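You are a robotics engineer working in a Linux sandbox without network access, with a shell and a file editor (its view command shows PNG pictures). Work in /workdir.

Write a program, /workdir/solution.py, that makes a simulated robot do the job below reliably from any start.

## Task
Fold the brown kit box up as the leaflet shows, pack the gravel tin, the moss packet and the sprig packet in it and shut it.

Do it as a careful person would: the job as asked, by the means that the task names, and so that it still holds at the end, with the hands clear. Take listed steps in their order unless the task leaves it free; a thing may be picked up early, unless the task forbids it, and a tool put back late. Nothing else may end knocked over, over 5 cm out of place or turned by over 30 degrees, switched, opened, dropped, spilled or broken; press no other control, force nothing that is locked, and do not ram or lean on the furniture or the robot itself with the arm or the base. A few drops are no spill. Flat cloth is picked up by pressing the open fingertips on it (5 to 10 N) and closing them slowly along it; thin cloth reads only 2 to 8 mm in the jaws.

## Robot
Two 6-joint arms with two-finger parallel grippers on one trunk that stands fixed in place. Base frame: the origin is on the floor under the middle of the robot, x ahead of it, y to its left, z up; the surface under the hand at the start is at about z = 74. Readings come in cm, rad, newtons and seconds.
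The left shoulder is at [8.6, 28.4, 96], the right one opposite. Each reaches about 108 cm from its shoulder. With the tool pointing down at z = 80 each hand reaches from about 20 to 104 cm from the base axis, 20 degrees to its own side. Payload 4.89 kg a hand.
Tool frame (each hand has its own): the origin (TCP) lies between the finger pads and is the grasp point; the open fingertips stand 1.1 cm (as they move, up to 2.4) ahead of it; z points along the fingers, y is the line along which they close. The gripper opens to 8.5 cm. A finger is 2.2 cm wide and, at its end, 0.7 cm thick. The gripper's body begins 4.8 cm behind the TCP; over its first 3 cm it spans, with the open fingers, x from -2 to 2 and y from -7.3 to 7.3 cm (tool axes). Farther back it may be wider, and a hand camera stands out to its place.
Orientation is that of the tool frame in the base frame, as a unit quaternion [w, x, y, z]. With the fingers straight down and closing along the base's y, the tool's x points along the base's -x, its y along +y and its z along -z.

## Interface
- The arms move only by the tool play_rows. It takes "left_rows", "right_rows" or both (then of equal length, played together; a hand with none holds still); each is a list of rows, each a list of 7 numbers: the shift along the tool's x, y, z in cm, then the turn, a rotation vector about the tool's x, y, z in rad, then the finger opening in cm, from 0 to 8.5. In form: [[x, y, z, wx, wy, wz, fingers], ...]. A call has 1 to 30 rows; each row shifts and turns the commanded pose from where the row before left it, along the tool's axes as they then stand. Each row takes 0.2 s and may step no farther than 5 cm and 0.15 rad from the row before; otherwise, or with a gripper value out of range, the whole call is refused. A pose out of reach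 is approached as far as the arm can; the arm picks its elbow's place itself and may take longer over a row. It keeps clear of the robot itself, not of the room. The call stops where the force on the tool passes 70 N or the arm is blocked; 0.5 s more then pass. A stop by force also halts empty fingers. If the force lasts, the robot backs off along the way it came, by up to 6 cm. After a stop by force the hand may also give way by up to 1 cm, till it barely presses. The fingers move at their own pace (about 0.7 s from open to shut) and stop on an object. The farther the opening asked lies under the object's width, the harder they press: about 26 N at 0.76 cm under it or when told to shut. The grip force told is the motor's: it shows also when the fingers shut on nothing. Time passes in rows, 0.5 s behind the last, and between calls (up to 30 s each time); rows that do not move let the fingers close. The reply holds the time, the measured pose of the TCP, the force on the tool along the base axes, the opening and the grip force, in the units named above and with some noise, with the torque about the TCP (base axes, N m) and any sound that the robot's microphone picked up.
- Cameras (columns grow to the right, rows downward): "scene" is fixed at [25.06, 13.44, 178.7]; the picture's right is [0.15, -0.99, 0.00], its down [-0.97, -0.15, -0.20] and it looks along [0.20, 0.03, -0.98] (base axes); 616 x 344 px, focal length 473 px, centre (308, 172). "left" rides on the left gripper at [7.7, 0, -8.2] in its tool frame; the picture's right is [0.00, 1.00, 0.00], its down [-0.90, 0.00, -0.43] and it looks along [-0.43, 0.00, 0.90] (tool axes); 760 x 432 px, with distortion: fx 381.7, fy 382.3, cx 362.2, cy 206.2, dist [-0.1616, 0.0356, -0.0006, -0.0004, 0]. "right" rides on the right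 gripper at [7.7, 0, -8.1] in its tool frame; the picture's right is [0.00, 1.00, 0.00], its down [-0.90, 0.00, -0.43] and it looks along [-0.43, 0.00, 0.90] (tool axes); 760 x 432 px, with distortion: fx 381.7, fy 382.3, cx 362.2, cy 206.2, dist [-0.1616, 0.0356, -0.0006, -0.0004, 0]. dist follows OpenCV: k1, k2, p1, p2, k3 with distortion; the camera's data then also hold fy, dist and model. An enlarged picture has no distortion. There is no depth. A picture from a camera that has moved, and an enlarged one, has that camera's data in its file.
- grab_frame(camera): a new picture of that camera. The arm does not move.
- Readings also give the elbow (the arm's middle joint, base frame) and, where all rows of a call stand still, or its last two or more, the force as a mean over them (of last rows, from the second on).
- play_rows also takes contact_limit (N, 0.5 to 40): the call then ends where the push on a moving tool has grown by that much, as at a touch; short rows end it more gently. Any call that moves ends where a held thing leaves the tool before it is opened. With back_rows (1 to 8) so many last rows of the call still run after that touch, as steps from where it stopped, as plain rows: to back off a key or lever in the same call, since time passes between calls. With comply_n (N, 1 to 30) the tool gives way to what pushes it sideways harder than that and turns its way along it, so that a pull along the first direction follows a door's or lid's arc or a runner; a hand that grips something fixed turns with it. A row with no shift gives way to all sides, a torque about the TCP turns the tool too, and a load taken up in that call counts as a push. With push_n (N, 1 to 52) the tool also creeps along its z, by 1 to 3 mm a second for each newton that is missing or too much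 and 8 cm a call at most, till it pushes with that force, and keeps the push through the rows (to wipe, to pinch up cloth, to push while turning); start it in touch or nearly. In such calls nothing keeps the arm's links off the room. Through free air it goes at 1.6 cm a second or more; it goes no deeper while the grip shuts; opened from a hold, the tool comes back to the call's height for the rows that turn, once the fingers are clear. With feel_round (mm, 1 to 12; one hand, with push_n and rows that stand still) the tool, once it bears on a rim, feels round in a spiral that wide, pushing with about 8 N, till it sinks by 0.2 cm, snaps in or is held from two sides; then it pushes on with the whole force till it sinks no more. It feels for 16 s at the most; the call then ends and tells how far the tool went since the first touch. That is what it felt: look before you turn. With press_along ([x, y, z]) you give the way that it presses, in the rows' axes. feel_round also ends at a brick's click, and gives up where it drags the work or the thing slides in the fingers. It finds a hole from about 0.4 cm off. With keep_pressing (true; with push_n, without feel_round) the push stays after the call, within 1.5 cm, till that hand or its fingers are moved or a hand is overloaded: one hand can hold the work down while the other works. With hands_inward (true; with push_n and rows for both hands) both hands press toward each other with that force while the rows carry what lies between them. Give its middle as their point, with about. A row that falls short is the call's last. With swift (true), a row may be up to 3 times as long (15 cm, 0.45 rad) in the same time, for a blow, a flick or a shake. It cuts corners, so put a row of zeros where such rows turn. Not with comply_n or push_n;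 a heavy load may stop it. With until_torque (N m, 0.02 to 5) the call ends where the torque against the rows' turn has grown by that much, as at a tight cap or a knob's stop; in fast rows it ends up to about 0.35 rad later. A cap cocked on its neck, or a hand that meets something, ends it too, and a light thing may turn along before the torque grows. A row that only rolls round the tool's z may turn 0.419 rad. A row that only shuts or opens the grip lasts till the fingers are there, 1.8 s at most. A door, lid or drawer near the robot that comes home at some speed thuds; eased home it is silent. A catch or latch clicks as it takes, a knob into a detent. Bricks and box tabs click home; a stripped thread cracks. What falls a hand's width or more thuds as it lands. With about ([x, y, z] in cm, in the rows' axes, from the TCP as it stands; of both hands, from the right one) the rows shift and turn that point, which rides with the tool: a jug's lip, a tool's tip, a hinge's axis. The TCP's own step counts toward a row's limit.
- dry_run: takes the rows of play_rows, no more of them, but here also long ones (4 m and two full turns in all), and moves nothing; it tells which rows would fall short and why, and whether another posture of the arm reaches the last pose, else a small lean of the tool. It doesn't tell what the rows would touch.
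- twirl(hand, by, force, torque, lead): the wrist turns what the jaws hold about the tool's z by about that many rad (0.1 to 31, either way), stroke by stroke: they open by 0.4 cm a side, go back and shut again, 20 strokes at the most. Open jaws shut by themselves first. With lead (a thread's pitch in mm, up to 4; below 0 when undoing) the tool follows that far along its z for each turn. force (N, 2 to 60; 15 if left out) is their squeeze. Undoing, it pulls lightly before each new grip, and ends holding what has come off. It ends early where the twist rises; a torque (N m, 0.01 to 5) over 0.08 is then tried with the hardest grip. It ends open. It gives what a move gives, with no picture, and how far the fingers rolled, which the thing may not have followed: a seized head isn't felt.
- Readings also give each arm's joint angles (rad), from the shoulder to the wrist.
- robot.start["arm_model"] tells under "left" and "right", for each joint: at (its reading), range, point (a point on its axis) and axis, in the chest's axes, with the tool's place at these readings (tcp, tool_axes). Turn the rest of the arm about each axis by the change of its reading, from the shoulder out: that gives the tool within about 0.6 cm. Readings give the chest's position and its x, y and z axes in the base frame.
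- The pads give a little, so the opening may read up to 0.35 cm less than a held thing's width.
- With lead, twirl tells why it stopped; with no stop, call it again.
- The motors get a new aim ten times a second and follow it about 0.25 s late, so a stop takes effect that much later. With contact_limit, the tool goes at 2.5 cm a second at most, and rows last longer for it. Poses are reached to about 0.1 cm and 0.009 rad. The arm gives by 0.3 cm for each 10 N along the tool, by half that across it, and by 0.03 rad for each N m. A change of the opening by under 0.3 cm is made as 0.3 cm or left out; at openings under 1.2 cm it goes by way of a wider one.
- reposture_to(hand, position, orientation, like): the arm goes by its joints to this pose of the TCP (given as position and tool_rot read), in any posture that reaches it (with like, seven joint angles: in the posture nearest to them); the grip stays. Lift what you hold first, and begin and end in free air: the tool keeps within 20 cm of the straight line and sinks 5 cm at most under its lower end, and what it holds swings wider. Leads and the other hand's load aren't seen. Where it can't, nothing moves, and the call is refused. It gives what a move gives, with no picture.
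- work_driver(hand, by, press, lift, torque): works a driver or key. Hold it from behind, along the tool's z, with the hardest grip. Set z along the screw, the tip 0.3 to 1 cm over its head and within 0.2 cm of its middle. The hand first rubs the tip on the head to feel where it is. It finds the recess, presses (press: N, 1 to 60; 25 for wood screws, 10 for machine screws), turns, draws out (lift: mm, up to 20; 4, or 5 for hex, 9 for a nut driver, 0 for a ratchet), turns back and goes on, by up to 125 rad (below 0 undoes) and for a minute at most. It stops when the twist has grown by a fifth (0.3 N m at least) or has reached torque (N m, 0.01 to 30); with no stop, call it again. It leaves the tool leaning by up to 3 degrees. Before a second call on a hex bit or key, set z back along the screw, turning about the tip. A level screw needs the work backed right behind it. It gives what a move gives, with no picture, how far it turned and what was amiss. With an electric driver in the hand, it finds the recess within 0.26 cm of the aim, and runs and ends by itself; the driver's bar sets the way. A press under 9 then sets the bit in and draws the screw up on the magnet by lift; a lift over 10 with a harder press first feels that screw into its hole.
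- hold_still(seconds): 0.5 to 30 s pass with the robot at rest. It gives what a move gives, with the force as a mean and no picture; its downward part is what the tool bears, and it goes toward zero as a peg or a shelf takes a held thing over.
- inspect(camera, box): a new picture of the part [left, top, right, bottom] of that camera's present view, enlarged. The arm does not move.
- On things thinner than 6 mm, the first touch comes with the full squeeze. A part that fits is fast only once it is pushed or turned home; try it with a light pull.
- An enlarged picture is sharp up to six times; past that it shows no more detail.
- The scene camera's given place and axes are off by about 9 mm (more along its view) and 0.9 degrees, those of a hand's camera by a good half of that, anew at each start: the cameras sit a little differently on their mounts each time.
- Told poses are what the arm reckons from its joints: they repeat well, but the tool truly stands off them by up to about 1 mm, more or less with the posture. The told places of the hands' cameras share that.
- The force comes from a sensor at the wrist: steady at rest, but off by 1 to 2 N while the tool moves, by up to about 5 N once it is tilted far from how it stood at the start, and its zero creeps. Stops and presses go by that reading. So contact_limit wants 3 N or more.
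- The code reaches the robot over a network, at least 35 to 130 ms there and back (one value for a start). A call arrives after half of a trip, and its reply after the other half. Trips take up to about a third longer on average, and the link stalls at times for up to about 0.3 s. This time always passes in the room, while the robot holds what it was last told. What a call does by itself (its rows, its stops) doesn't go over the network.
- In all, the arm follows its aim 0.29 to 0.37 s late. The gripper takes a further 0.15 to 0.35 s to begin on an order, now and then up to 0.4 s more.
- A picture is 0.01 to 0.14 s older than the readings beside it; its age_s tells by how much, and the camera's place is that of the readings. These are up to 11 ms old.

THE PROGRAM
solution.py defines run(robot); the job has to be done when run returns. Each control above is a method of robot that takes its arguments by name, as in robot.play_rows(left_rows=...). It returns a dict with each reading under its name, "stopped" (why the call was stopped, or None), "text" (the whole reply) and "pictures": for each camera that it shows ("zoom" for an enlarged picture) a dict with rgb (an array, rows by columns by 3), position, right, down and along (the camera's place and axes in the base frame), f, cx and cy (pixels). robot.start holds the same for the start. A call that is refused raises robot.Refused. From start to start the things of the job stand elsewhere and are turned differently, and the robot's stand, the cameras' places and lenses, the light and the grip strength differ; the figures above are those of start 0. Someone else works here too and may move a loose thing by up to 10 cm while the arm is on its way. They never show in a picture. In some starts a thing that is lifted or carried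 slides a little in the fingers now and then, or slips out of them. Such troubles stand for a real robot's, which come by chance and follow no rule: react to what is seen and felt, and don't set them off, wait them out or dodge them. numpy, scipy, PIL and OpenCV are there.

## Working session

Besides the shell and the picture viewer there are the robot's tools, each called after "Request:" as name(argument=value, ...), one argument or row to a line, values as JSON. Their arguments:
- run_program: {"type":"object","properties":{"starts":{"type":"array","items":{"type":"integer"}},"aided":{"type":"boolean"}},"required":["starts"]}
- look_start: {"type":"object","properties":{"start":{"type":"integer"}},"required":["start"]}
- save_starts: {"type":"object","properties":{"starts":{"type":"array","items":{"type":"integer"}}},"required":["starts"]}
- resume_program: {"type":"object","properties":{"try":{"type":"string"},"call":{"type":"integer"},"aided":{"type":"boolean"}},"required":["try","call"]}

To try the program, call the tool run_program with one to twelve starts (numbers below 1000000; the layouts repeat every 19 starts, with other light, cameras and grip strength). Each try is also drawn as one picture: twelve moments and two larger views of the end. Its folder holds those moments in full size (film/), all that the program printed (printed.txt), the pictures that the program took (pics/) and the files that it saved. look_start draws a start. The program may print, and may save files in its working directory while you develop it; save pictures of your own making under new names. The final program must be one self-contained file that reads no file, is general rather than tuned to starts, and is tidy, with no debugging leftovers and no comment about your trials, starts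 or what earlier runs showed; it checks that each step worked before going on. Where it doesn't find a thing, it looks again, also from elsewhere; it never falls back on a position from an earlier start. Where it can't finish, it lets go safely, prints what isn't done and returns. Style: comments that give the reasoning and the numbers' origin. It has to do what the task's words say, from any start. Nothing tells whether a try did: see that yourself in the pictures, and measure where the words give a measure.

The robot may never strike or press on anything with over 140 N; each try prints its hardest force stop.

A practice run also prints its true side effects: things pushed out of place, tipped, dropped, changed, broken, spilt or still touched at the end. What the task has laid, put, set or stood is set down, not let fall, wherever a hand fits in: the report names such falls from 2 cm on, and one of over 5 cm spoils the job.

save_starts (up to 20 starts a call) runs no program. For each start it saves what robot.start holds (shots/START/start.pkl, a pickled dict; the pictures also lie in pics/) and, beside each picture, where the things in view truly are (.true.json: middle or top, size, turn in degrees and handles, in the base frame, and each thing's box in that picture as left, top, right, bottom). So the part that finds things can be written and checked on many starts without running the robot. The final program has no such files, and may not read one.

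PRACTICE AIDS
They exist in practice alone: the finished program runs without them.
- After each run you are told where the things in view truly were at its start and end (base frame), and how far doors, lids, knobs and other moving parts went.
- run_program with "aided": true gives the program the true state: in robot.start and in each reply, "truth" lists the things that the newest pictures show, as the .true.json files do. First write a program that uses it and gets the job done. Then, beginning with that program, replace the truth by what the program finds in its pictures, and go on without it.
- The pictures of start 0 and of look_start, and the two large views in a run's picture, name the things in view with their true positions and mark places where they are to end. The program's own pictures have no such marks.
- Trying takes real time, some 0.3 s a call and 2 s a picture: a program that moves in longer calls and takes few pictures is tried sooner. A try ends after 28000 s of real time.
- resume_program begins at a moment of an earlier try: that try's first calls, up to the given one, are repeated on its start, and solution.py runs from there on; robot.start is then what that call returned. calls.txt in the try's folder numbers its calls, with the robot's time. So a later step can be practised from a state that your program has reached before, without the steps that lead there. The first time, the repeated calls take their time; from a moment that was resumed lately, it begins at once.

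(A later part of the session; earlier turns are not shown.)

```bash
cd /workdir; cat dev/base.py dev/steps.py; cat dev/rect.py dev/mont.py
```

```text
import numpy as np, cv2, pickle, time
from scipy.spatial.transform import Rotation as Rot
np.set_printoptions(precision=2, suppress=True, linewidth=200)

def quat2R(q): return Rot.from_quat([q[1],q[2],q[3],q[0]]).as_matrix()
def R2quat(R):
    q=Rot.from_matrix(R).as_quat(); return [float(q[3]),float(q[0]),float(q[1]),float(q[2])]
def unit(v):
    v=np.asarray(v,float); return v/np.linalg.norm(v)
def frame(z,y=None,x=None):
    z=unit(z)
    if y is not None:
        y=np.asarray(y,float); y=unit(y-z*(y@z)); return np.c_[np.cross(y,z),y,z]
    x=np.asarray(x,float); x=unit(x-z*(x@z)); return np.c_[x,np.cross(z,x),z]

class Bot:
    def __init__(s,robot):
        s.r=robot; s.last=robot.start
        s.grip={h:min(8.5,s.last[h+'_grip_width']) for h in('left','right')}
        s.cmd={h:s.pose(h) for h in s.grip}
    def sync(s,*hs):
        for h in hs: s.cmd[h]=s.pose(h)
    def pose(s,h): return np.array(s.last[h+'_position'],float),quat2R(s.last[h+'_tool_rot'])
    def rows(s,h,wps,n):
        p,R=s.cmd[h]; out=[]
        for (p1,R1,g),k in zip(wps,n):
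            rv=Rot.from_matrix(R.T@R1).as_rotvec()/k; d=(np.asarray(p1,float)-p)/k
            for i in range(k):
                out.append([*map(float,R.T@d),*map(float,rv),float(g)])
                R=R@Rot.from_rotvec(rv).as_matrix()
            p=np.asarray(p1,float)
        return out
    def go(s,left=None,right=None,step=4.0,turn=0.13,**kw):
        W={h:w for h,w in(('left',left),('right',right)) if w is not None}
        for h in W:
            if isinstance(W[h],tuple): W[h]=[W[h]]
            L=[]
            for w in W[h]:
                if len(w)==3: s.grip[h]=w[2]
                L.append((np.asarray(w[0],float),w[1],s.grip[h]))
            W[h]=L
        m=max(len(w) for w in W.values()); n=[1]*m
        for h in W:
            W[h]+= [W[h][-1]]*(m-len(W[h]))
            p,R=s.cmd[h]
            for i,(p1,R1,g) in enumerate(W[h]):
                n[i]=max(n[i],int(np.ceil(np.linalg.norm(p1-p)/step)),int(np.ceil(Rot.from_matrix(R.T@R1).magnitude()/turn)))
                p,R=p1,R1
        rows={h:s.rows(h,W[h],n) for h in W}
        for i in range(0,sum(n),30):
            s.last=s.r.play_rows(**{h+'_rows':rows[h][i:i+30] for h in W},**kw)
            if s.last['stopped']:
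                if 'as much as was asked' not in s.last['stopped']: print('STOPPED',s.last['stopped'])
                s.sync(*W); break
            if 'out of reach' in s.last['text']:
                raise RuntimeError([l for l in s.last['text'].split('\n') if 'out of reach' in l])
        else:
            for h in W: s.cmd[h]=W[h][-1][:2]
        return s.last
    def press(s,h,f,d=(0,0,-1),n=5):
        R=s.cmd[h][1]
        s.last=s.r.play_rows(**{h+'_rows':[[0,0,0,0,0,0,s.grip[h]]]*n},push_n=f,keep_pressing=True,press_along=[float(v) for v in R.T@np.array(d,float)])
        s.sync(h)
    def wait(s,t=0.5):
        s.last=s.r.hold_still(seconds=t)
    def pic(s,cam,name=None,box=None):
        r=s.r.grab_frame(camera=cam) if box is None else s.r.inspect(camera=cam,box=box)
        p=r['pictures'][cam if box is None else 'zoom']
        if name: 
            cv2.imwrite(name+'.png',p['rgb'][:,:,::-1]); pickle.dump((p,r.get('truth')),open(name+'.pkl','wb'))
        return p

PIV={'back wall':(0,9.65),'front wall':(0,-9.65),'left side':(-9.15,0),'right side':(9.15,0)}
FLAT={'back wall':((0,12.3),(0,9.65)),'front wall':((0,-12.3),(0,-9.65)),'inner wall':((0,-18.26),(0,-15.63)),'left back ear':((-11.8,12.27),(-11.86,9.35)),
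'left front ear':((-11.8,-12.27),(-11.86,-9.35)),'left lid wing':((-10.77,24.5),(-8.67,24.15)),'left side':((-11.8,0),(-9.15,0)),'lid':((0,24.12),(0,14.95)),'lid flap':((0,35.47),(0,33.25)),
'right back ear':((11.8,12.27),(11.86,9.35)),'right front ear':((11.8,-12.27),(11.86,-9.35)),'right lid wing':((10.77,24.5),(8.67,24.15)),'right side':((11.8,0),(9.15,0)),'wall top':((0,-15.3),(0,-14.96))}
def things(r):
    t=r['truth']
    if isinstance(t,dict): t=t['things']
    return {x['name'].replace('brown kit box ',''):x for x in t}
class Box:
    def __init__(s,c,a): s.c=np.array([c[0],c[1],74.0]); s.a=a; s.R=Rot.from_euler('z',a).as_matrix()
    def P(s,x,y,z): return s.c+s.R@np.array([x,y,z],float)
    def F(s,z,y=None,x=None): return s.R@frame(z,y,x)
    def inv(s,p): return s.R.T@(np.asarray(p)-s.c)
def true_box(r,flat=False):
    T=things(r); A=[(0,0)]; B=[T['brown kit box']['centre'][:2]]
    for n,t in T.items():
        if flat and n in FLAT: A+=list(FLAT[n]); B+=[t['centre'][:2],t['pivot'][:2]]
        elif n in PIV: A.append(PIV[n]); B.append(t['pivot'][:2])
    A=np.array(A,float);B=np.array(B,float); a=A-A.mean(0); b=B-B.mean(0)
    ang=np.arctan2((a[:,0]*b[:,1]-a[:,1]*b[:,0]).sum(),(a*b).sum()) if len(A)>2 else np.radians(T['brown kit box']['yaw'])
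    R=np.array([[np.cos(ang),-np.sin(ang)],[np.sin(ang),np.cos(ang)]])
    return Box(B.mean(0)-R@A.mean(0),ang)
SH={'left side':'LS','right side':'RS','left front ear':'LFE','right front ear':'RFE','left back ear':'LBE','right back ear':'RBE','front wall':'FW','wall top':'WT','inner wall':'IW','back wall':'BW','lid':'LID','left lid wing':'LW','right lid wing':'RW','lid flap':'FL'}
HIDE=set()
def state(r,B=None):
    T=things(r); s=' '.join(f"{v}={T[k]['now']:.0f}" for k,v in SH.items() if k in T and abs(T[k]['now'])>0.4 and v not in HIDE)
    if 'brown kit box' in T:
        t=T['brown kit box']; s+=f" | {t['centre']} {t['yaw']:.0f} t{t['tilt']}"
    return s
def rep(b,B,tag,hands=('left','right')):
    r=b.last; s=f'{tag:8s}'
    for h in hands: s+=f" {h[0]}:{B.inv(r[h+'_position'])} F{B.R.T@np.array(r[h+'_wrist_force'])}"
    snd=[l for l in r['text'].split('\n') if 'sound' in l.lower() or 'heard' in l.lower()]
    print(s,state(r),*snd)

rad=np.radians
def tipz(w): return 1.09+0.92*(np.sqrt(5.705**2-(w/2-0.5)**2)-4.3)
def W(B,p,R,w,side=0,dx=0):
    """waypoint: fingertip point (inner tip edge of finger on tool-y side `side`) at box point p; R in box frame"""
    Rw=B.R@R
    return (B.P(*p)-Rw@np.array([dx,side*w/2,tipz(w)]),Rw,w)
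def tip(b,B,h,side=0,dx=0):
    p,R=b.pose(h); w=b.grip[h]
    return B.inv(p+R@np.array([dx,side*w/2,tipz(w)]))
def log(b,B,h,t,side=0):
    print(f"{b.last['time_s']:.0f}",f'{t:7s}',tip(b,B,h,side),np.round(B.R.T@np.array(b.last[h+'_wrist_force']),1),state(b.last),*[l for l in b.last['text'].split('\n') if 'sound' in l.lower() or 'hear' in l.lower()])
def hold(b,B,h,x,y,lean,f=40,w=8.5,high=8):
    t=rad(lean); sg=np.sign(lean)
    R=frame([0,-np.sin(t),-np.cos(t)],x=[0,sg,0])
    b.go(**{h:[W(B,(x,y,high),R,w),W(B,(x,y,1.4),R,w)]})
    b.go(**{h:W(B,(x,y,-0.2),R,w)},step=0.15,contact_limit=4)
    b.press(h,f)
def up(b,h,d):
    p,R=b.cmd[h]
    for i in range(2):
        if not b.go(**{h:(p+[0,0,d],R)})['stopped']: break
def lift(b,B,h,hinge,out,L,R0,top=70,pre=12,lean=5,dbg=False,curl=0):
    """hinge: (x,y) point on hinge; out: unit outward; R0 vertical tool with y along +-out"""
    o=np.array([*out,0.]); H=np.array([*hinge,0.]); Z=np.array([0,0,1.])
    side=int(np.sign(R0[:,1]@o))
    R=Rot.from_rotvec(np.cross(Z,o)*rad(lean)).as_matrix()@R0
    w=lambda r,z:W(B,H+r*o+z*Z,R,8.5,side)
    b.go(**{h:[w(L+0.7,9),w(L+0.7,0.6)]})
    b.go(**{h:w(L+0.7,-0.3)},step=0.1,contact_limit=3)
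    z=max(tip(b,B,h,side)[2],-0.08)
    F0=np.array(b.last[h+'_wrist_force'])
    push=lambda:(B.R.T@(np.array(b.last[h+'_wrist_force'])-F0))@o
    r=L-0.5
    b.go(**{h:[w(L+0.6,z-0.15),w(r,z-0.15)]},step=0.2)
    for i in range(3):
        if abs(push()-pre)<1.5: break
        r-=np.clip((pre-push())/24,-0.4,0.4); b.go(**{h:w(r,z-0.15)},step=0.15)
    log(b,B,h,f'pre{r:.2f}',side)
    def arc(a):
        q=r-curl*min(a/30,1); a=rad(a)
        return w(q*np.cos(a),z+q*np.sin(a))
    if dbg:
        for a in np.arange(10,top+1,10):
            b.go(**{h:[arc(a) for a in [a-7.5,a-5,a-2.5,a]]},step=0.5); log(b,B,h,f'l{a}',side)
    else:
        b.go(**{h:[arc(a) for a in np.linspace(0,top,25)[1:]]},step=0.5)
        log(b,B,h,'lifted',side)
    return w,side
def overfold(b,B,h,w,side,L,end,top=70):
    a=rad(top)
    b.go(**{h:[w(L*np.cos(a)+0.8,L*np.sin(a)+0.3),w(L+0.5,L*np.sin(a)),w(L+0.5,1.0)]},step=1.5)
    log(b,B,h,'out',side)
    path=[w(L*np.cos(a)+0.15*np.sin(a),max(1.0,L*np.sin(a)-1.1)) for a in rad(np.arange(30,91,7.5))]
    r=L-1.1
    path+=[w(r*np.cos(a)+0.15*np.sin(a),0.15+r*np.sin(a)-0.15*np.cos(a)) for a in rad(np.linspace(90,end,7)[1:])]
    b.go(**{h:path},step=1); b.wait(6); log(b,B,h,'over',side)
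    b.go(**{h:path[::-1][1:7]+[w(1.5,L-1),w(1.5,9)]},step=1.5); log(b,B,h,'free',side)
def ear(b,B,h,sx,sy,end,r=4.3,z=1.4):
    H=np.array([9.4*sx,9.35*sy,z])
    d=lambda a:np.array([-sx*np.sin(a),sy*np.cos(a),0]); n=lambda a:np.array([sx*np.cos(a),sy*np.sin(a),0])
    ne=n(rad(end)); R=frame([0,0,-1],x=ne if (sy<0)==(h=='right') else -ne)
    def w(a,gap=0,dz=0):
        sup=1.1*abs(n(a)@R[:,0])+0.9*abs(n(a)@R[:,1])
        return W(B,H+r*d(a)+(0.15+sup+gap)*n(a)+[0,0,dz],R,0)
    b.go(**{h:[w(0,2,7),w(0,2)]})
    b.go(**{h:[w(a) for a in rad(np.linspace(0,90,12))]},step=1); log(b,B,h,'ear90')
    b.go(**{h:[w(a) for a in rad(np.linspace(90,end,8))]},step=1); b.wait(5); log(b,B,h,'ear')
    b.go(**{h:[w(a) for a in rad(np.linspace(end,70,6))]+[w(rad(70),0.3,7)]},step=2); log(b,B,h,'free')
def pusher(B,x,c,n,lean=0,rho=0.5):
    t=rad(lean); R=frame([0,np.sin(t),-np.cos(t)],x=[0,-1,0])
    n=np.array(n); ux=R[1:,0]; uz=R[1:,2]
    q=np.array(c)+(0.15+rho)*n+0.6*np.tanh(4*n@ux)*ux+rho*uz
    return W(B,(x,q[0],q[1]),R,0)
def liftside(b,B,h,sx,X,hy,r,top,pre):
    """lift a panel hinged at y=hy by its edge x=sx*X, r (signed) from the hinge"""
    R0=frame([0,0,-1],x=[0,np.sign(r),0]); o=np.array([sx,0,0.]); side=int(np.sign(R0[:,1]@o))
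    def w(x,a,z=0):
        R=Rot.from_rotvec(np.array([0,sx,0])*rad(5+min(a,40)/4)).as_matrix()@R0
        a=rad(a)
        return W(B,(sx*x,hy+r*np.cos(a),z+abs(r)*np.sin(a)),R,8.5,side)
    b.go(**{h:[w(X+0.7,0,9),w(X+0.7,0,0.6)]})
    b.go(**{h:w(X+0.7,0,-0.3)},step=0.1,contact_limit=3)
    z=max(tip(b,B,h,side)[2],-0.08)
    F0=np.array(b.last[h+'_wrist_force'])
    push=lambda:(B.R.T@(np.array(b.last[h+'_wrist_force'])-F0))@o
    x=X-0.4
    b.go(**{h:[w(X+0.6,0,z-0.15),w(x,0,z-0.15)]},step=0.2)
    for i in range(4):
        log(b,B,h,f'pre{x:.2f}',side)
        if abs(push()-pre)<1: break
        x-=np.clip((pre-push())/14,-0.4,0.4); b.go(**{h:w(x,0,z-0.15)},step=0.15)
    for a in np.arange(10,top+1,10):
        b.go(**{h:[w(x,a,z) for a in [a-7.5,a-5,a-2.5,a]]},step=0.5); log(b,B,h,f'l{a}',side)
    b.go(**{h:[w(X+1.5,top,z),w(X+1.5,top,z+6)]},step=1.5); log(b,B,h,'out',side)
def ytool(lean):
    t=rad(lean); return frame([0,np.sin(t),-np.cos(t)],x=[-1,0,0])
def ypush(B,x,c,n,lean=0):
    """closed fingers, closing line along box y, touching plane (c,n) (card mid-plane)"""
    R=ytool(lean); n=np.array(n); uy=R[1:,1]; uz=R[1:,2]
    sup=max((sy*a*uy-d*uz)@-n for sy in(-1,1) for a,d in((0.7,0),(1.25,0.6)))
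    t=np.array([n[1],-n[0]])
    q=np.array(c)+(0.15+sup)*n+t*((0.9*np.tanh(3*n@uy)*uy)@t)
    return W(B,(x,q[0],q[1]),R,0)
def ear2(b,B,h,sx,sy,end,lean,r=4.2,z=3.0):
    H=np.array([9.15*sx,9.35*sy,z])
    d=lambda a:np.array([-sx*np.sin(a),sy*np.cos(a),0]); n=lambda a:np.array([sx*np.cos(a),sy*np.sin(a),0])
    ne=n(rad(end)); R=Rot.from_euler('y',rad(lean)).as_matrix()@frame([0,0,-1],x=ne if (sy<0)==(h=='right') else -ne)
    R=Rot.from_euler('y',rad(lean)).as_matrix()@frame([0,0,-1],x=[0,sy,0])
    top=(5.3-z)/np.cos(rad(lean))
    C=np.array([[u*1.1,v*t,-l] for u in(-1,1) for v in(-1,1) for t,l in((0.7,0),(1.25,0.6),(1.25,top))])@R.T
    def w(a,gap=0,dz=0):
        s=-(C@n(a)); k=np.exp(4*(s-s.max())); c=k@C/k.sum()
        return W(B,H+(r-c@d(a))*d(a)+(0.15+s.max()+gap)*n(a)+[0,0,dz],R,0)
    b.go(**{h:[w(0,1.2,7),w(0,1.2)]})
    b.go(**{h:[w(a) for a in rad(np.linspace(0,90,12))]},step=1); log(b,B,h,'ear90')
    b.go(**{h:[w(a) for a in rad(np.linspace(90,end,8))]},step=1); b.wait(5); log(b,B,h,'ear')
    b.go(**{h:[w(a) for a in rad(np.linspace(end,70,6))]+[w(rad(70),0.3,7)]},step=2); log(b,B,h,'free')
def liftside2(b,B,h,sx,X,hy,r,top,pre,cam):
    R0=frame([0,0,-1],x=[0,cam,0]); o=np.array([sx,0,0.]); side=int(np.sign(R0[:,1]@o))
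    def w(x,a,z=0):
        R=Rot.from_rotvec(np.array([0,sx,0])*rad(5+min(a,40)/4)).as_matrix()@R0
        a=rad(a)
        return W(B,(sx*x,hy+r*np.cos(a),z+abs(r)*np.sin(a)),R,8.5,side)
    b.go(**{h:[w(X+0.7,0,9),w(X+0.7,0,0.6)]})
    b.go(**{h:w(X+0.7,0,-0.3)},step=0.1,contact_limit=3)
    z=max(tip(b,B,h,side)[2],-0.08)
    F0=np.array(b.last[h+'_wrist_force'])
    push=lambda:(B.R.T@(np.array(b.last[h+'_wrist_force'])-F0))@o
    x=X-0.5
    b.go(**{h:[w(X+0.6,0,z-0.15),w(x,0,z-0.15)]},step=0.2)
    for i in range(4):
        log(b,B,h,f'pre{x:.2f}',side)
        if abs(push()-pre)<1.5: break
        x-=np.clip((pre-push())/20,-0.4,0.4); b.go(**{h:w(x,0,z-0.15)},step=0.15)
    for a in np.arange(4,top+1,4):
        b.go(**{h:[w(x,a-2,z),w(x,a,z)]},step=1); log(b,B,h,f'a{a}',side); print(np.degrees(true_box(b.last).a).round(2),np.round(b.last['right_wrist_force'],1))
        if a in(4,12,20): b.pic(h,f's{a:02d}')
    b.wait(5); log(b,B,h,f'top',side)
    b.go(**{h:[w(X+1.5,top,z),w(X+1.5,top,z+6)]},step=1.5); log(b,B,h,'out',side)
def liftside3(b,B,h,sx,X,hy,r,top,pre,cam,lean=(5,15),n=16):
    R0=frame([0,0,-1],x=[0,cam,0]); o=np.array([sx,0,0.]); side=int(np.sign(R0[:,1]@o))
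    def w(x,a,z=0):
        R=Rot.from_rotvec(np.array([0,sx,0])*rad(np.interp(a,(0,top),lean))).as_matrix()@R0
        a=rad(a)
        return W(B,(sx*x,hy+r*np.cos(a),z+abs(r)*np.sin(a)),R,8.5,side)
    b.go(**{h:[w(X+0.7,0,9),w(X+0.7,0,0.6)]})
    b.go(**{h:w(X+0.7,0,-0.3)},step=0.1,contact_limit=3)
    z=max(tip(b,B,h,side)[2],-0.08)
    x=X-0.3
    b.go(**{h:[w(X+0.6,0,z-0.15),w(x,0,z-0.15)]},step=0.2); log(b,B,h,'pre',side)
    b.go(**{h:[w(x,0,z-0.15)]*3+[w(x,a,z) for a in np.linspace(0,top,n)[1:]]},step=2,push_n=pre,press_along=[float(v) for v in b.cmd[h][1].T@B.R@-o]); log(b,B,h,f'top',side)
    print([l for l in b.last['text'].split('\n') if not l.startswith(('left','right','chest','time'))])
    b.wait(5); log(b,B,h,f'top',side); b.sync(h)
    b.go(**{h:[w(X+1.5,top,z),w(X+1.5,top,z+6)]},step=1.5); log(b,B,h,'out',side)
def liftside4(b,B,h,sx,X,hy,r,top,pre,cam,lean=(5,8),n=16,dbg=True):
    R0=frame([0,0,-1],x=[0,cam,0]); o=np.array([sx,0,0.]); side=int(np.sign(R0[:,1]@o))
    def w(x,a,z=0):
        R=Rot.from_euler('x',rad(a)*np.sign(r)).as_matrix()@Rot.from_rotvec(np.array([0,sx,0])*rad(np.interp(a,(0,top),lean))).as_matrix()@R0
        a=rad(a)
        return W(B,(sx*x,hy+r*np.cos(a),z+abs(r)*np.sin(a)),R,8.5,side)
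    b.go(**{h:[w(X+0.7,0,9),w(X+0.7,0,0.6)]})
    b.go(**{h:w(X+0.7,0,-0.3)},step=0.1,contact_limit=3)
    z=max(tip(b,B,h,side)[2],-0.08)
    x=X-0.5
    b.go(**{h:[w(X+0.6,0,z-0.15),w(x,0,z-0.15)]},step=0.2); log(b,B,h,'pre',side)
    for a in np.arange(8,top+1,8):
        b.go(**{h:[w(x-0.1,a-k,z) for k in(6,4,2,0)]},step=1); log(b,B,h,f'a{a}',side)
    b.wait(5); log(b,B,h,f'top',side)
    b.go(**{h:[w(X+1.5,top,z),w(X+1.5,top,z+6)]},step=1.5); log(b,B,h,'out',side)
def rotx(a): return Rot.from_euler('x',rad(a)).as_matrix()
def ytl(lean,cam=-1):
    t=rad(lean); return frame([0,np.sin(t),-np.cos(t)],x=[cam,0,0])
def pinch(b,B,h,p,R):
    p=np.array(p,float)
    b.go(**{h:[W(B,p-9*R[:,2],R,3)]}); b.sync(h)
    b.go(**{h:[W(B,p,R,3)]+[W(B,p,R,0)]*4}); log(b,B,h,'pinch'); print(b.last[h+'_grip_width'])
def unpinch(b,h,d=9):
    p,R=b.cmd[h]
    b.go(**{h:[(p,R,3)]*4}); b.sync(h); p,R=b.cmd[h]
    b.go(**{h:(p-d*R[:,2],R,3)})
def fresh(b):
    b.pic('scene'); b.wait(); return true_box(b.last)
def ry(lean): # closing line along x, leaning toward -y for lean>0, camera on the low side
    t=rad(lean); return frame([0,np.sin(t),-np.cos(t)],x=[0,-np.sign(lean),0])
def fold(b,B,h,hinge,out,L,R0,end,gap=8.5,pre=11,top=70):
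    o=np.array([*out,0.]); H=np.array([*hinge,0.]); Z=np.array([0,0,1.])
    side=int(np.sign(R0[:,1]@o))
    def w(r,z,lean=5): return W(B,H+r*o+z*Z,Rot.from_rotvec(np.cross(Z,o)*rad(lean)).as_matrix()@R0,gap,side)
    b.go(**{h:[w(L+0.7,9),w(L+0.7,0.6)]})
    b.go(**{h:w(L+0.7,-0.3)},step=0.1,contact_limit=3)
    z=max(tip(b,B,h,side)[2],-0.08)
    F0=np.array(b.last[h+'_wrist_force'])
    push=lambda:(B.R.T@(np.array(b.last[h+'_wrist_force'])-F0))@o
    r=L-0.5
    b.go(**{h:[w(L+0.6,z-0.15),w(r,z-0.15)]},step=0.2)
    for i in range(3):
        if abs(push()-pre)<1.5: break
        r-=np.clip((pre-push())/24,-0.4,0.4); b.go(**{h:w(r,z-0.15)},step=0.15)
    log(b,B,h,f'pre{r:.2f}',side)
    b.go(**{h:[w(r*np.cos(a),z+r*np.sin(a)) for a in rad(np.linspace(0,top,25)[1:])]},step=0.5); log(b,B,h,'lifted',side)
    a=rad(top)
    b.go(**{h:[w(L*np.cos(a)+0.8,L*np.sin(a)+0.3),w(L+0.5,L*np.sin(a)),w(L+0.5,0.8)]},step=1.5); log(b,B,h,'out',side)
    path=[w(L*np.cos(a)+0.15*np.sin(a),max(0.8,L*np.sin(a)-1.1)) for a in rad(np.arange(30,91,7.5))]
    r=L-1.1
    path+=[w(r*np.cos(a)+0.15*np.sin(a),0.15+r*np.sin(a)-0.15*np.cos(a),np.interp(a,(1.6,2.8),(5,10))) for a in rad(np.linspace(90,end,9)[1:])]
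    b.go(**{h:path},step=1); b.wait(6); log(b,B,h,'over',side)
    b.go(**{h:path[::-1][1:9]+[w(1.5,L-1),w(1.5,9)]},step=1.5); log(b,B,h,'free',side)
def pl(B,H,r,a,lean):
    R=ry(-lean); t=rad(a); d=np.array([0,np.cos(t),np.sin(t)]); n=np.array([0,np.sin(t),-np.cos(t)])
    C=np.array([[u,0,0] for u in(-1.1,1.1)])@R.T
    s=-(C@n); k=np.exp(4*(s-s.max())); c=k@C/k.sum()
    return W(B,np.array(H)+(r-c@d)*d+(0.15+s.max())*n,R,0)
def straddle(B,eps,out,hy=10.65,w=7.0,rel=22):
    e=rad(eps); along=np.array([0,-np.cos(e),np.sin(e)]); m=np.array([0,np.sin(e),np.cos(e)])
    P2=np.array([0,hy,5.45])+(18.3+out-w*np.cos(rad(rel)))*along+0.15*m
    return W(B,P2,ytool(rel-eps),w,1)
import pickle,numpy as np,cv2
def project(p,P):
    d=np.asarray(P,float)-p['position']
    z=d@p['along']; x=(d@p['right'])/z; y=(d@p['down'])/z
    if 'dist' in p and p['dist'] is not None:
        k1,k2,p1,p2,k3=p['dist']; r2=x*x+y*y; s=1+k1*r2+k2*r2*r2+k3*r2**3
        x,y=x*s+2*p1*x*y+p2*(r2+2*x*x),y*s+p1*(r2+2*y*y)+2*p2*x*y
    return np.stack([p['f']*x+p['cx'],p.get('fy',p['f'])*y+p['cy']],-1)
if __name__=='__main__':
    out=[]
    for i in range(3):
        p,tr=pickle.load(open(f'runs/004_start0/blank{i}.pkl','rb'))
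        a=np.radians(-8.4); c=np.array([42.5,22.5]); S=24
        X,Y=np.meshgrid(np.arange(-17,17,1/S),np.arange(-23,40,1/S),indexing='ij')
        P=np.stack([c[0]+np.cos(a)*X-np.sin(a)*Y,c[1]+np.sin(a)*X+np.cos(a)*Y,0*X+74.3],-1)
        uv=project(p,P).astype(np.float32)
        im=cv2.remap(p['rgb'],uv[...,0],uv[...,1],cv2.INTER_CUBIC)[:,:,::-1].copy()
        for x in range(-15,17,5): cv2.line(im,(0,(x+17)*S),(im.shape[1],(x+17)*S),(255,0,0),1)
        for y in range(-20,40,5): cv2.line(im,((y+23)*S,0),((y+23)*S,im.shape[0]),(255,0,0),1); cv2.putText(im,str(y),((y+23)*S,15),0,0.5,(255,255,255))
        out.append(im)
    cv2.imwrite('pics/m.png',np.vstack([out[0],out[2]]))
import sys,glob,os
from PIL import Image,ImageDraw
# usage: mont.py rundir|- cols scale names...
d=sys.argv[1]
if d=='-': d=sorted(glob.glob('/workdir/runs/*/'),key=os.path.getmtime)[-1]
elif not os.path.isdir(d): d=glob.glob(f'/workdir/runs/{int(d):03d}_*')[0]
cols=int(sys.argv[2]); sc=float(sys.argv[3]); fs=[]
for n in sys.argv[4:]: fs+=sorted(glob.glob(os.path.join(d,n+'.png')))
ims=[Image.open(f).convert('RGB') for f in fs]
w=int(max(i.size[0] for i in ims)*sc); h=int(max(i.size[1] for i in ims)*sc)
W=Image.new('RGB',(w*cols,h*((len(ims)+cols-1)//cols)))
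for k,(i,f) in enumerate(zip(ims,fs)):
    s=min(w/i.size[0],h/i.size[1])
    i=i.resize((int(i.size[0]*s),int(i.size[1]*s)),Image.LANCZOS); ImageDraw.Draw(i).text((4,4),os.path.basename(f)[:-4],fill=(255,255,0)); W.paste(i,((k%cols)*w,(k//cols)*h))
W.save('/workdir/pics/m.png'); print(d,W.size)
```

```bash
cd /workdir; ls runs | tail -20; ls runs/052_start0; python3 - <<'E'
import pickle,glob,cv2,numpy as np
fs=sorted(glob.glob('runs/052_start2/v*.pkl'))
ims=[]
for f in fs:
    d=pickle.load(open(f,'rb')); im=np.ascontiguousarray(d['p']['rgb'][:,:,::-1]); cv2.putText(im,f.split('/')[-1],(5,20),0,0.7,(0,0,255),2); ims.append(cv2.resize(im,None,fx=.7,fy=.7,interpolation=cv2.INTER_AREA))
while len(ims)%3: ims.append(ims[0]*0)
cv2.imwrite('pics/m.png',np.vstack([np.hstack(ims[i:i+3]) for i in range(0,len(ims),3)]))
print({k:(v if k!='rgb' else v.shape) for k,v in d['p'].items()})
print(d['truth'])
E
```

```text
040_start0
041_start0
042_start0
043_start0
044_start0
045_start0
046_start0
047_start0
048_start0
049_start0
050_start0
051_start0
051_start2
051_start9
052_start0
052_start10
052_start14
052_start17
052_start2
052_start9
calls.txt
film
film.png
pics
printed.txt
solution.py
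v01_sv_left.pkl
v02_sv_right.pkl
v03_c1_left.pkl
v04_c1_right.pkl
v05_c2_left.pkl
v06_c2_right.pkl
v07_grav_right.pkl
v08_moss_right.pkl
v09_spri_right.pkl
{'position': array([ 51.47, -15.16,  96.24]), 'right': array([9.0e-04, 1.0e+00, 4.9e-03]), 'down': array([ 0.9035, -0.0029,  0.4288]), 'along': array([ 0.4288,  0.004 , -0.9034]), 'f': 381.7, 'cx': 362.2, 'cy': 206.2, 'fy': 382.3, 'dist': array([-0.1616,  0.0356, -0.0006, -0.0004,  0.    ]), 'model': 'radial', 'age_s': 0.05, 'rgb': (432, 760, 3)}
[{'name': 'brown kit box', 'centre': [38.6, -2.1, 74.1], 'size': [18.3, 19.3, 0.3], 'yaw': -2.0, 'tilt': 0, 'foot_top_z': [74.0, 74.3]}, {'name': 'gravel tin', 'centre': [53.0, -34.9, 75.0], 'size': [5.3, 5.3, 2.0], 'yaw': 10.0, 'tilt': 0, 'foot_top_z': [74.0, 76.0]}, {'name': 'brown kit box inside', 'top': [38.6, -1.9, 74.3], 'size': [15.6, 15.6], 'yaw': -2.0}, {'name': 'moss packet', 'centre': [32.3, -33.3, 75.0], 'size': [7.5, 4.5, 2.0], 'yaw': -73.0, 'tilt': 0, 'foot_top_z': [74.0, 76.0]}, {'name': 'sprig packet', 'centre': [59.2, -15.0, 75.0], 'size': [8.5, 4.0, 2.0], 'yaw': -122.0, 'tilt': 0, 'foot_top_z': [74.0, 76.0]}, {'name': 'brown kit box right front ear', 'centre': [50.0, -14.8, 74.1], 'handles': [[49.5, -17.0, 74.1]], 'moves': 'turns', 'axis': [-1.0, 0.04, 0.0], 'pivot': [50.2, -11.9, 74.1], 'now': -0.0, 'shut_open': [90.0, 0.0]}, {'name': 'brown kit box right side', 'centre': [50.4, -2.6, 74.1], 'moves': 'turns', 'axis': [-0.04, -1.0, 0.0], 'pivot': [47.8, -2.5, 74.1], 'now': 0.0, 'shut_open': [90.0, 0.0]}, {'name': 'brown kit box front wall', 'centre': [38.2, -14.4, 74.1], 'moves': 'turns', 'axis': [-1.0, 0.04, 0.0], 'pivot': [38.3, -11.8, 74.1], 'now': -0.0, 'shut_open': [90.0, 0.0]}, {'name': 'brown kit box wall top', 'centre': [38.1, -17.4, 74.1], 'moves':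 'turns', 'axis': [-1.0, 0.04, 0.0], 'pivot': [38.1, -17.1, 74.1], 'now': -0.0, 'shut_open': [90.0, 0.0]}, {'name': 'brown kit box inner wall', 'centre': [38.0, -20.4, 74.1], 'handles': [[37.9, -22.2, 74.1]], 'moves': 'turns', 'axis': [-1.0, 0.04, 0.0], 'pivot': [38.1, -17.7, 74.1], 'now': -0.0, 'shut_open': [90.0, 0.0]}, {'name': 'brown kit box right back ear', 'centre': [50.9, 9.7, 74.1], 'handles': [[50.5, 12.0, 74.1]], 'moves': 'turns', 'axis': [1.0, -0.04, 0.0], 'pivot': [50.8, 6.8, 74.1], 'now': 0.0, 'shut_open': [90.0, 0.0]}, {'name': 'brown kit box back wall', 'centre': [39.1, 10.2, 74.1], 'moves': 'turns', 'axis': [1.0, -0.04, 0.0], 'pivot': [39.0, 7.5, 74.1], 'now': -0.0, 'shut_open': [90.0, 0.0]}, {'name': 'brown kit box left front ear', 'centre': [26.4, -13.9, 74.1], 'handles': [[27.4, -16.2, 74.1]], 'moves': 'turns', 'axis': [-1.0, 0.04, 0.0], 'pivot': [26.4, -11.0, 74.1], 'now': -0.0, 'shut_open': [90.0, 0.0]}, {'name': 'brown kit box left side', 'centre': [26.8, -1.7, 74.1], 'moves': 'turns', 'axis': [0.04, 1.0, 0.0], 'pivot': [29.5, -1.8, 74.1], 'now': 0.0, 'shut_open': [90.0, 0.0]}, {'name': 'leaflet', 'centre': [72.2, 20.8, 87.3], 'size': [42.0, 19.3, 26.5], 'yaw': -86.0, 'tilt': 0, 'foot_top_z': [74.0, 100.5]}, {'name': 'brown kit box lid flap', 'centre': [40.0, 33.3, 74.1], 'handles': [[40.0, 34.8, 74.1]], 'moves': 'turns', 'axis': [1.0, -0.04, 0.0], 'pivot': [39.9, 31.1, 74.1], 'now': 0.0, 'shut_open': [90.0, 0.0]}]
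```

View /workdir/pics/m.png

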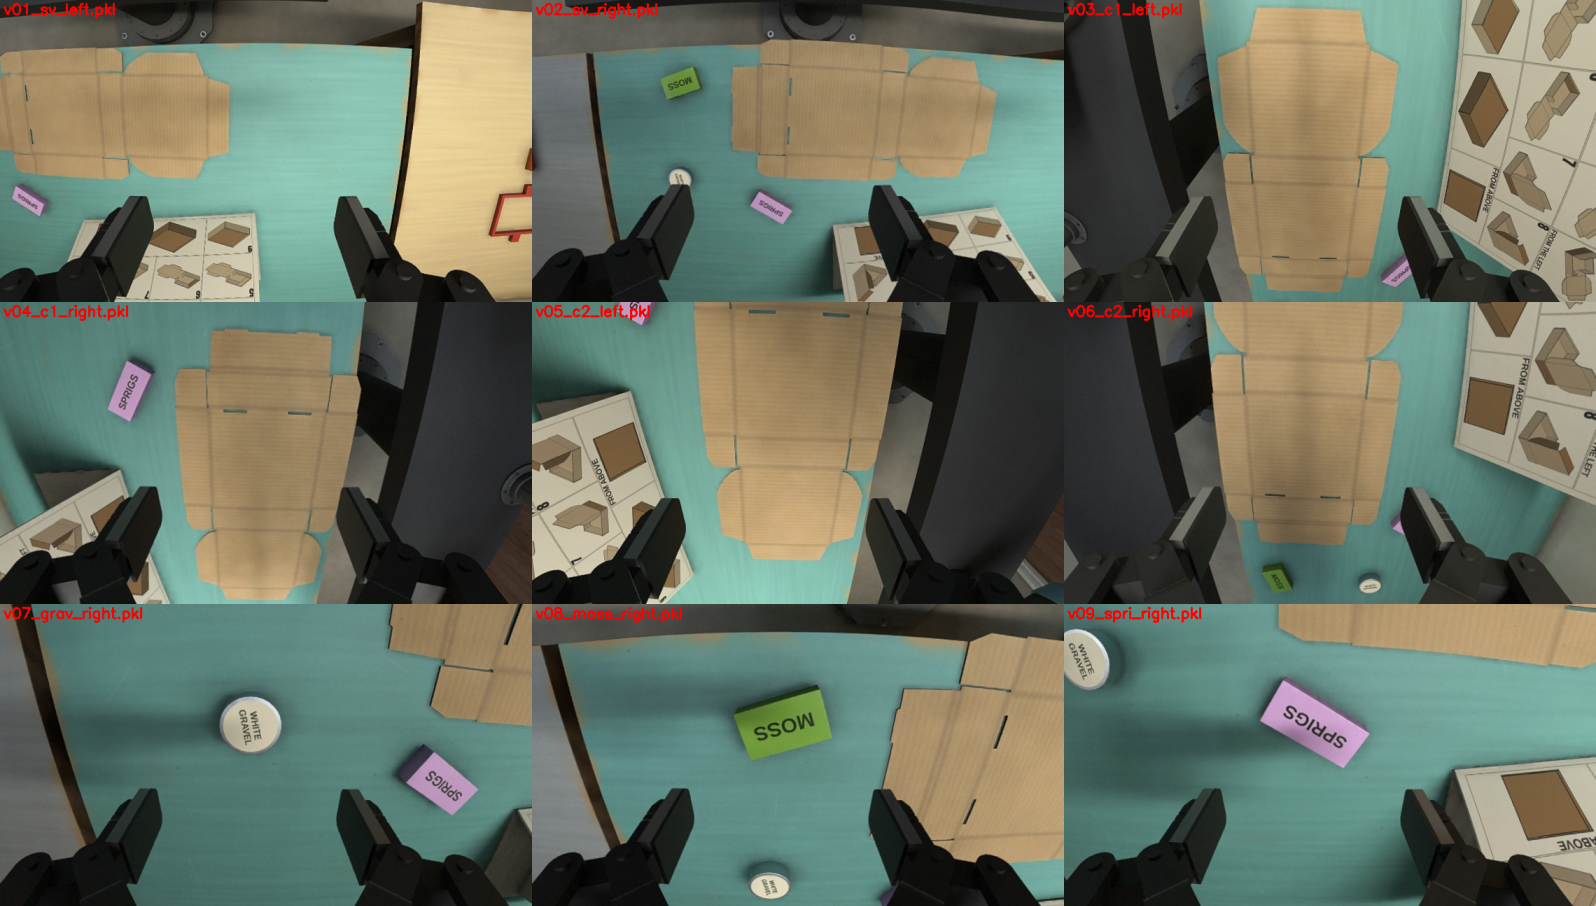

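```bash
cd /workdir; python3 - <<'E'
import pickle,glob,cv2,numpy as np
ims=[]
for s in (0,9,10,14,17):
  for f in sorted(glob.glob(f'runs/052_start{s}/v0[124]*.pkl')):
    d=pickle.load(open(f,'rb')); im=np.ascontiguousarray(d['p']['rgb'][:,:,::-1]); cv2.putText(im,f[5:],(5,20),0,0.7,(0,0,255),2); ims.append(cv2.resize(im,None,fx=.66,fy=.66,interpolation=cv2.INTER_AREA))
cv2.imwrite('pics/m.png',np.vstack([np.hstack(ims[i:i+3]) for i in range(0,len(ims),3)]))
E
cat dev/lay.py | head -40; python3 dev/lay.py | head -30
```

```text
import pickle,json,numpy as np,cv2
exec(open('/workdir/dev/base.py').read())
def proj(p,P):
    d=P-np.array(p['position']); z=d@np.array(p['along'])
    return np.stack([p['cx']+p['f']*(d@np.array(p['right']))/z,p['cy']+p['f']*(d@np.array(p['down']))/z],-1)
S=3; X,Y=np.meshgrid(np.arange(105,10,-1/S),np.arange(85,-60,-1/S),indexing='ij')
ims=[]
for n in range(19):
    s=pickle.load(open(f'/workdir/shots/{n}/start.pkl','rb')); p=s['pictures']['scene']
    uv=proj(p,np.stack([X,Y,X*0+74],-1)).astype(np.float32)
    im=cv2.remap(np.ascontiguousarray(p['rgb'][:,:,::-1]),uv[...,0],uv[...,1],cv2.INTER_LINEAR)
    for x in range(20,101,20): cv2.line(im,(0,int((105-x)*S)),(8,int((105-x)*S)),(0,255,255),1)
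    cv2.line(im,(85*S,0),(85*S,95*S),(0,255,255),1); cv2.line(im,(0,int((105-40)*S)),(145*S,int((105-40)*S)),(0,255,255),1)
    cv2.putText(im,str(n),(5,20),0,0.7,(0,0,255),2); ims.append(im)
    T=things({'truth':json.load(open(f'/workdir/shots/{n}/pics/000_scene.true.json'))})
    B=true_box({'truth':list(T.values())},True)
    print(n,B.c[:2].round(0),round(np.degrees(B.a)),'leaf',T['leaflet']['centre'][:2] if 'leaflet' in T else None,T['leaflet']['yaw'] if 'leaflet' in T else None,[B.inv(T[k]['centre'])[:2].round(0).tolist() for k in('gravel tin','moss packet','sprig packet') if k in T])
ims.append(ims[0]*0)
cv2.imwrite('/workdir/pics/m.png',np.vstack([np.hstack(ims[i:i+4]) for i in range(0,20,4)]))
0 [42. 23.] -8 leaf [77.9, 28.3] -91.0 [[12.0, -36.0], [0.0, -42.0], [28.0, -21.0]]
1 [39. 21.] 13 leaf [73.6, 33.8] -98.0 [[-18.0, -23.0], [-8.0, -28.0], [9.0, -37.0]]
2 [39. -2.] -2 leaf [72.2, 20.8] -86.0 [[16.0, -32.0], [-5.0, -31.0], [21.0, -12.0]]
3 [43. 22.] 0 leaf [75.3, 36.8] -91.0 [[-11.0, -33.0], [-0.0, -28.0], [21.0, -29.0]]
4 [50. 21.] -5 leaf [83.7, 18.7] -98.0 [[-12.0, -30.0], [12.0, -37.0], [8.0, -27.0]]
5 [48. 18.] -1 leaf [78.4, 16.1] -103.0 [[1.0, -28.0], [-12.0, -30.0], [16.0, -36.0]]
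6 [50.  6.] -19 leaf [85.8, 9.8] -96.0 [[4.0, -29.0], [27.0, -28.0], [26.0, -18.0]]
7 [50.  9.] -2 leaf [81.2, 29.1] -91.0 [[-11.0, -30.0], [17.0, -17.0], [5.0, -36.0]]
8 [39. 20.] -37 leaf [77.5, 27.7] -90.0 [[25.0, -7.0], [28.0, -31.0], [24.0, -20.0]]
9 [40. 25.] 18 leaf [68.3, 37.8] -90.0 [[3.0, -45.0], [-23.0, -30.0], [-13.0, -34.0]]
10 [39. 12.] -19 leaf [77.7, 21.1] -95.0 [[18.0, -23.0], [6.0, -29.0], [29.0, -27.0]]
11 [47. 20.] -11 leaf [77.5, 37.1] -85.0 [[24.0, -19.0], [-4.0, -28.0], [11.0, -34.0]]
12 [47.  8.] -19 leaf [83.0, 17.2] -91.0 [[22.0, -9.0], [24.0, -24.0], [-3.0, -34.0]]
13 [48. 20.] -13 leaf None None [[33.0, -13.0], [10.0, -30.0], [11.0, -44.0]]
14 [50. 10.] 34 leaf [87.4, 13.1] -87.0 [[-24.0, -23.0], [-16.0, -33.0], [-34.0, -27.0]]
15 [49. 12.] 23 leaf [86.2, 13.7] -88.0 [[-17.0, -26.0], [-4.0, -39.0], [6.0, -41.0]]
16 [51.  8.] 14 leaf [81.3, 2.6] -100.0 [[-17.0, -27.0], [-5.0, -41.0], [-6.0, -28.0]]
17 [40. 20.] 7 leaf [71.2, 27.4] -79.0 [[-2.0, -39.0], [-15.0, -20.0], [9.0, -33.0]]
18 [42. 15.] 1 leaf [69.4, 34.9] -96.0 [[21.0, -19.0], [-14.0, -32.0], [-2.0, -28.0]]
```

View /workdir/pics/m.png

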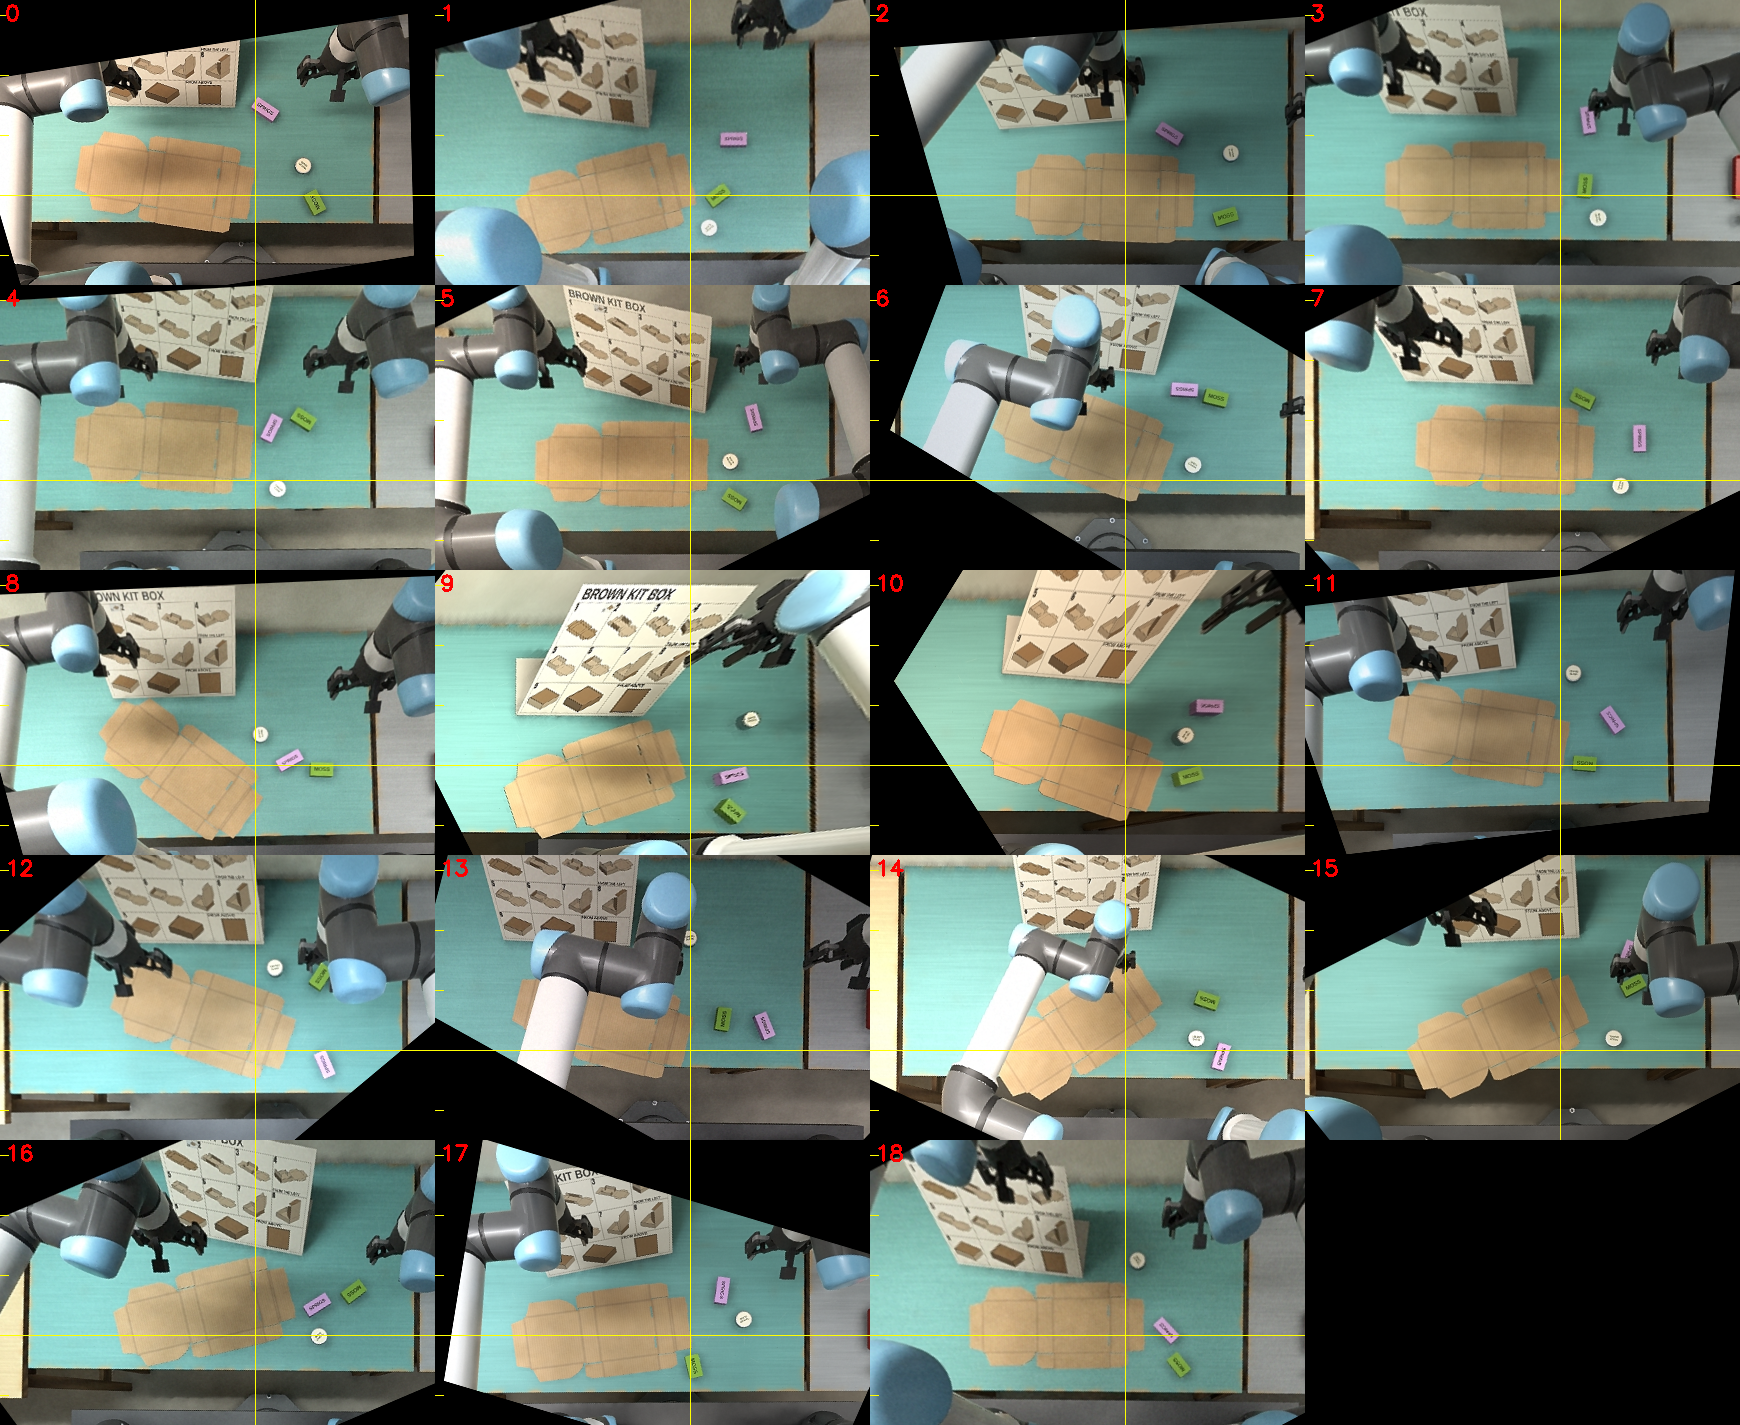

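```bash
cd /workdir; python3 - <<'E'
import pickle,glob,cv2,numpy as np
ims=[]
for s in (0,9,10,14,17):
  for f in sorted(glob.glob(f'runs/052_start{s}/v0[124]*.pkl')):
    d=pickle.load(open(f,'rb')); im=np.ascontiguousarray(d['p']['rgb'][:,:,::-1]); cv2.putText(im,f[5:],(5,20),0,0.7,(0,0,255),2); ims.append(cv2.resize(im,None,fx=.6,fy=.6,interpolation=cv2.INTER_AREA))
cv2.imwrite('pics/m.png',np.vstack([np.hstack(ims[i:i+3]) for i in range(0,len(ims),3)]))
E
```

```text
(no output)
```

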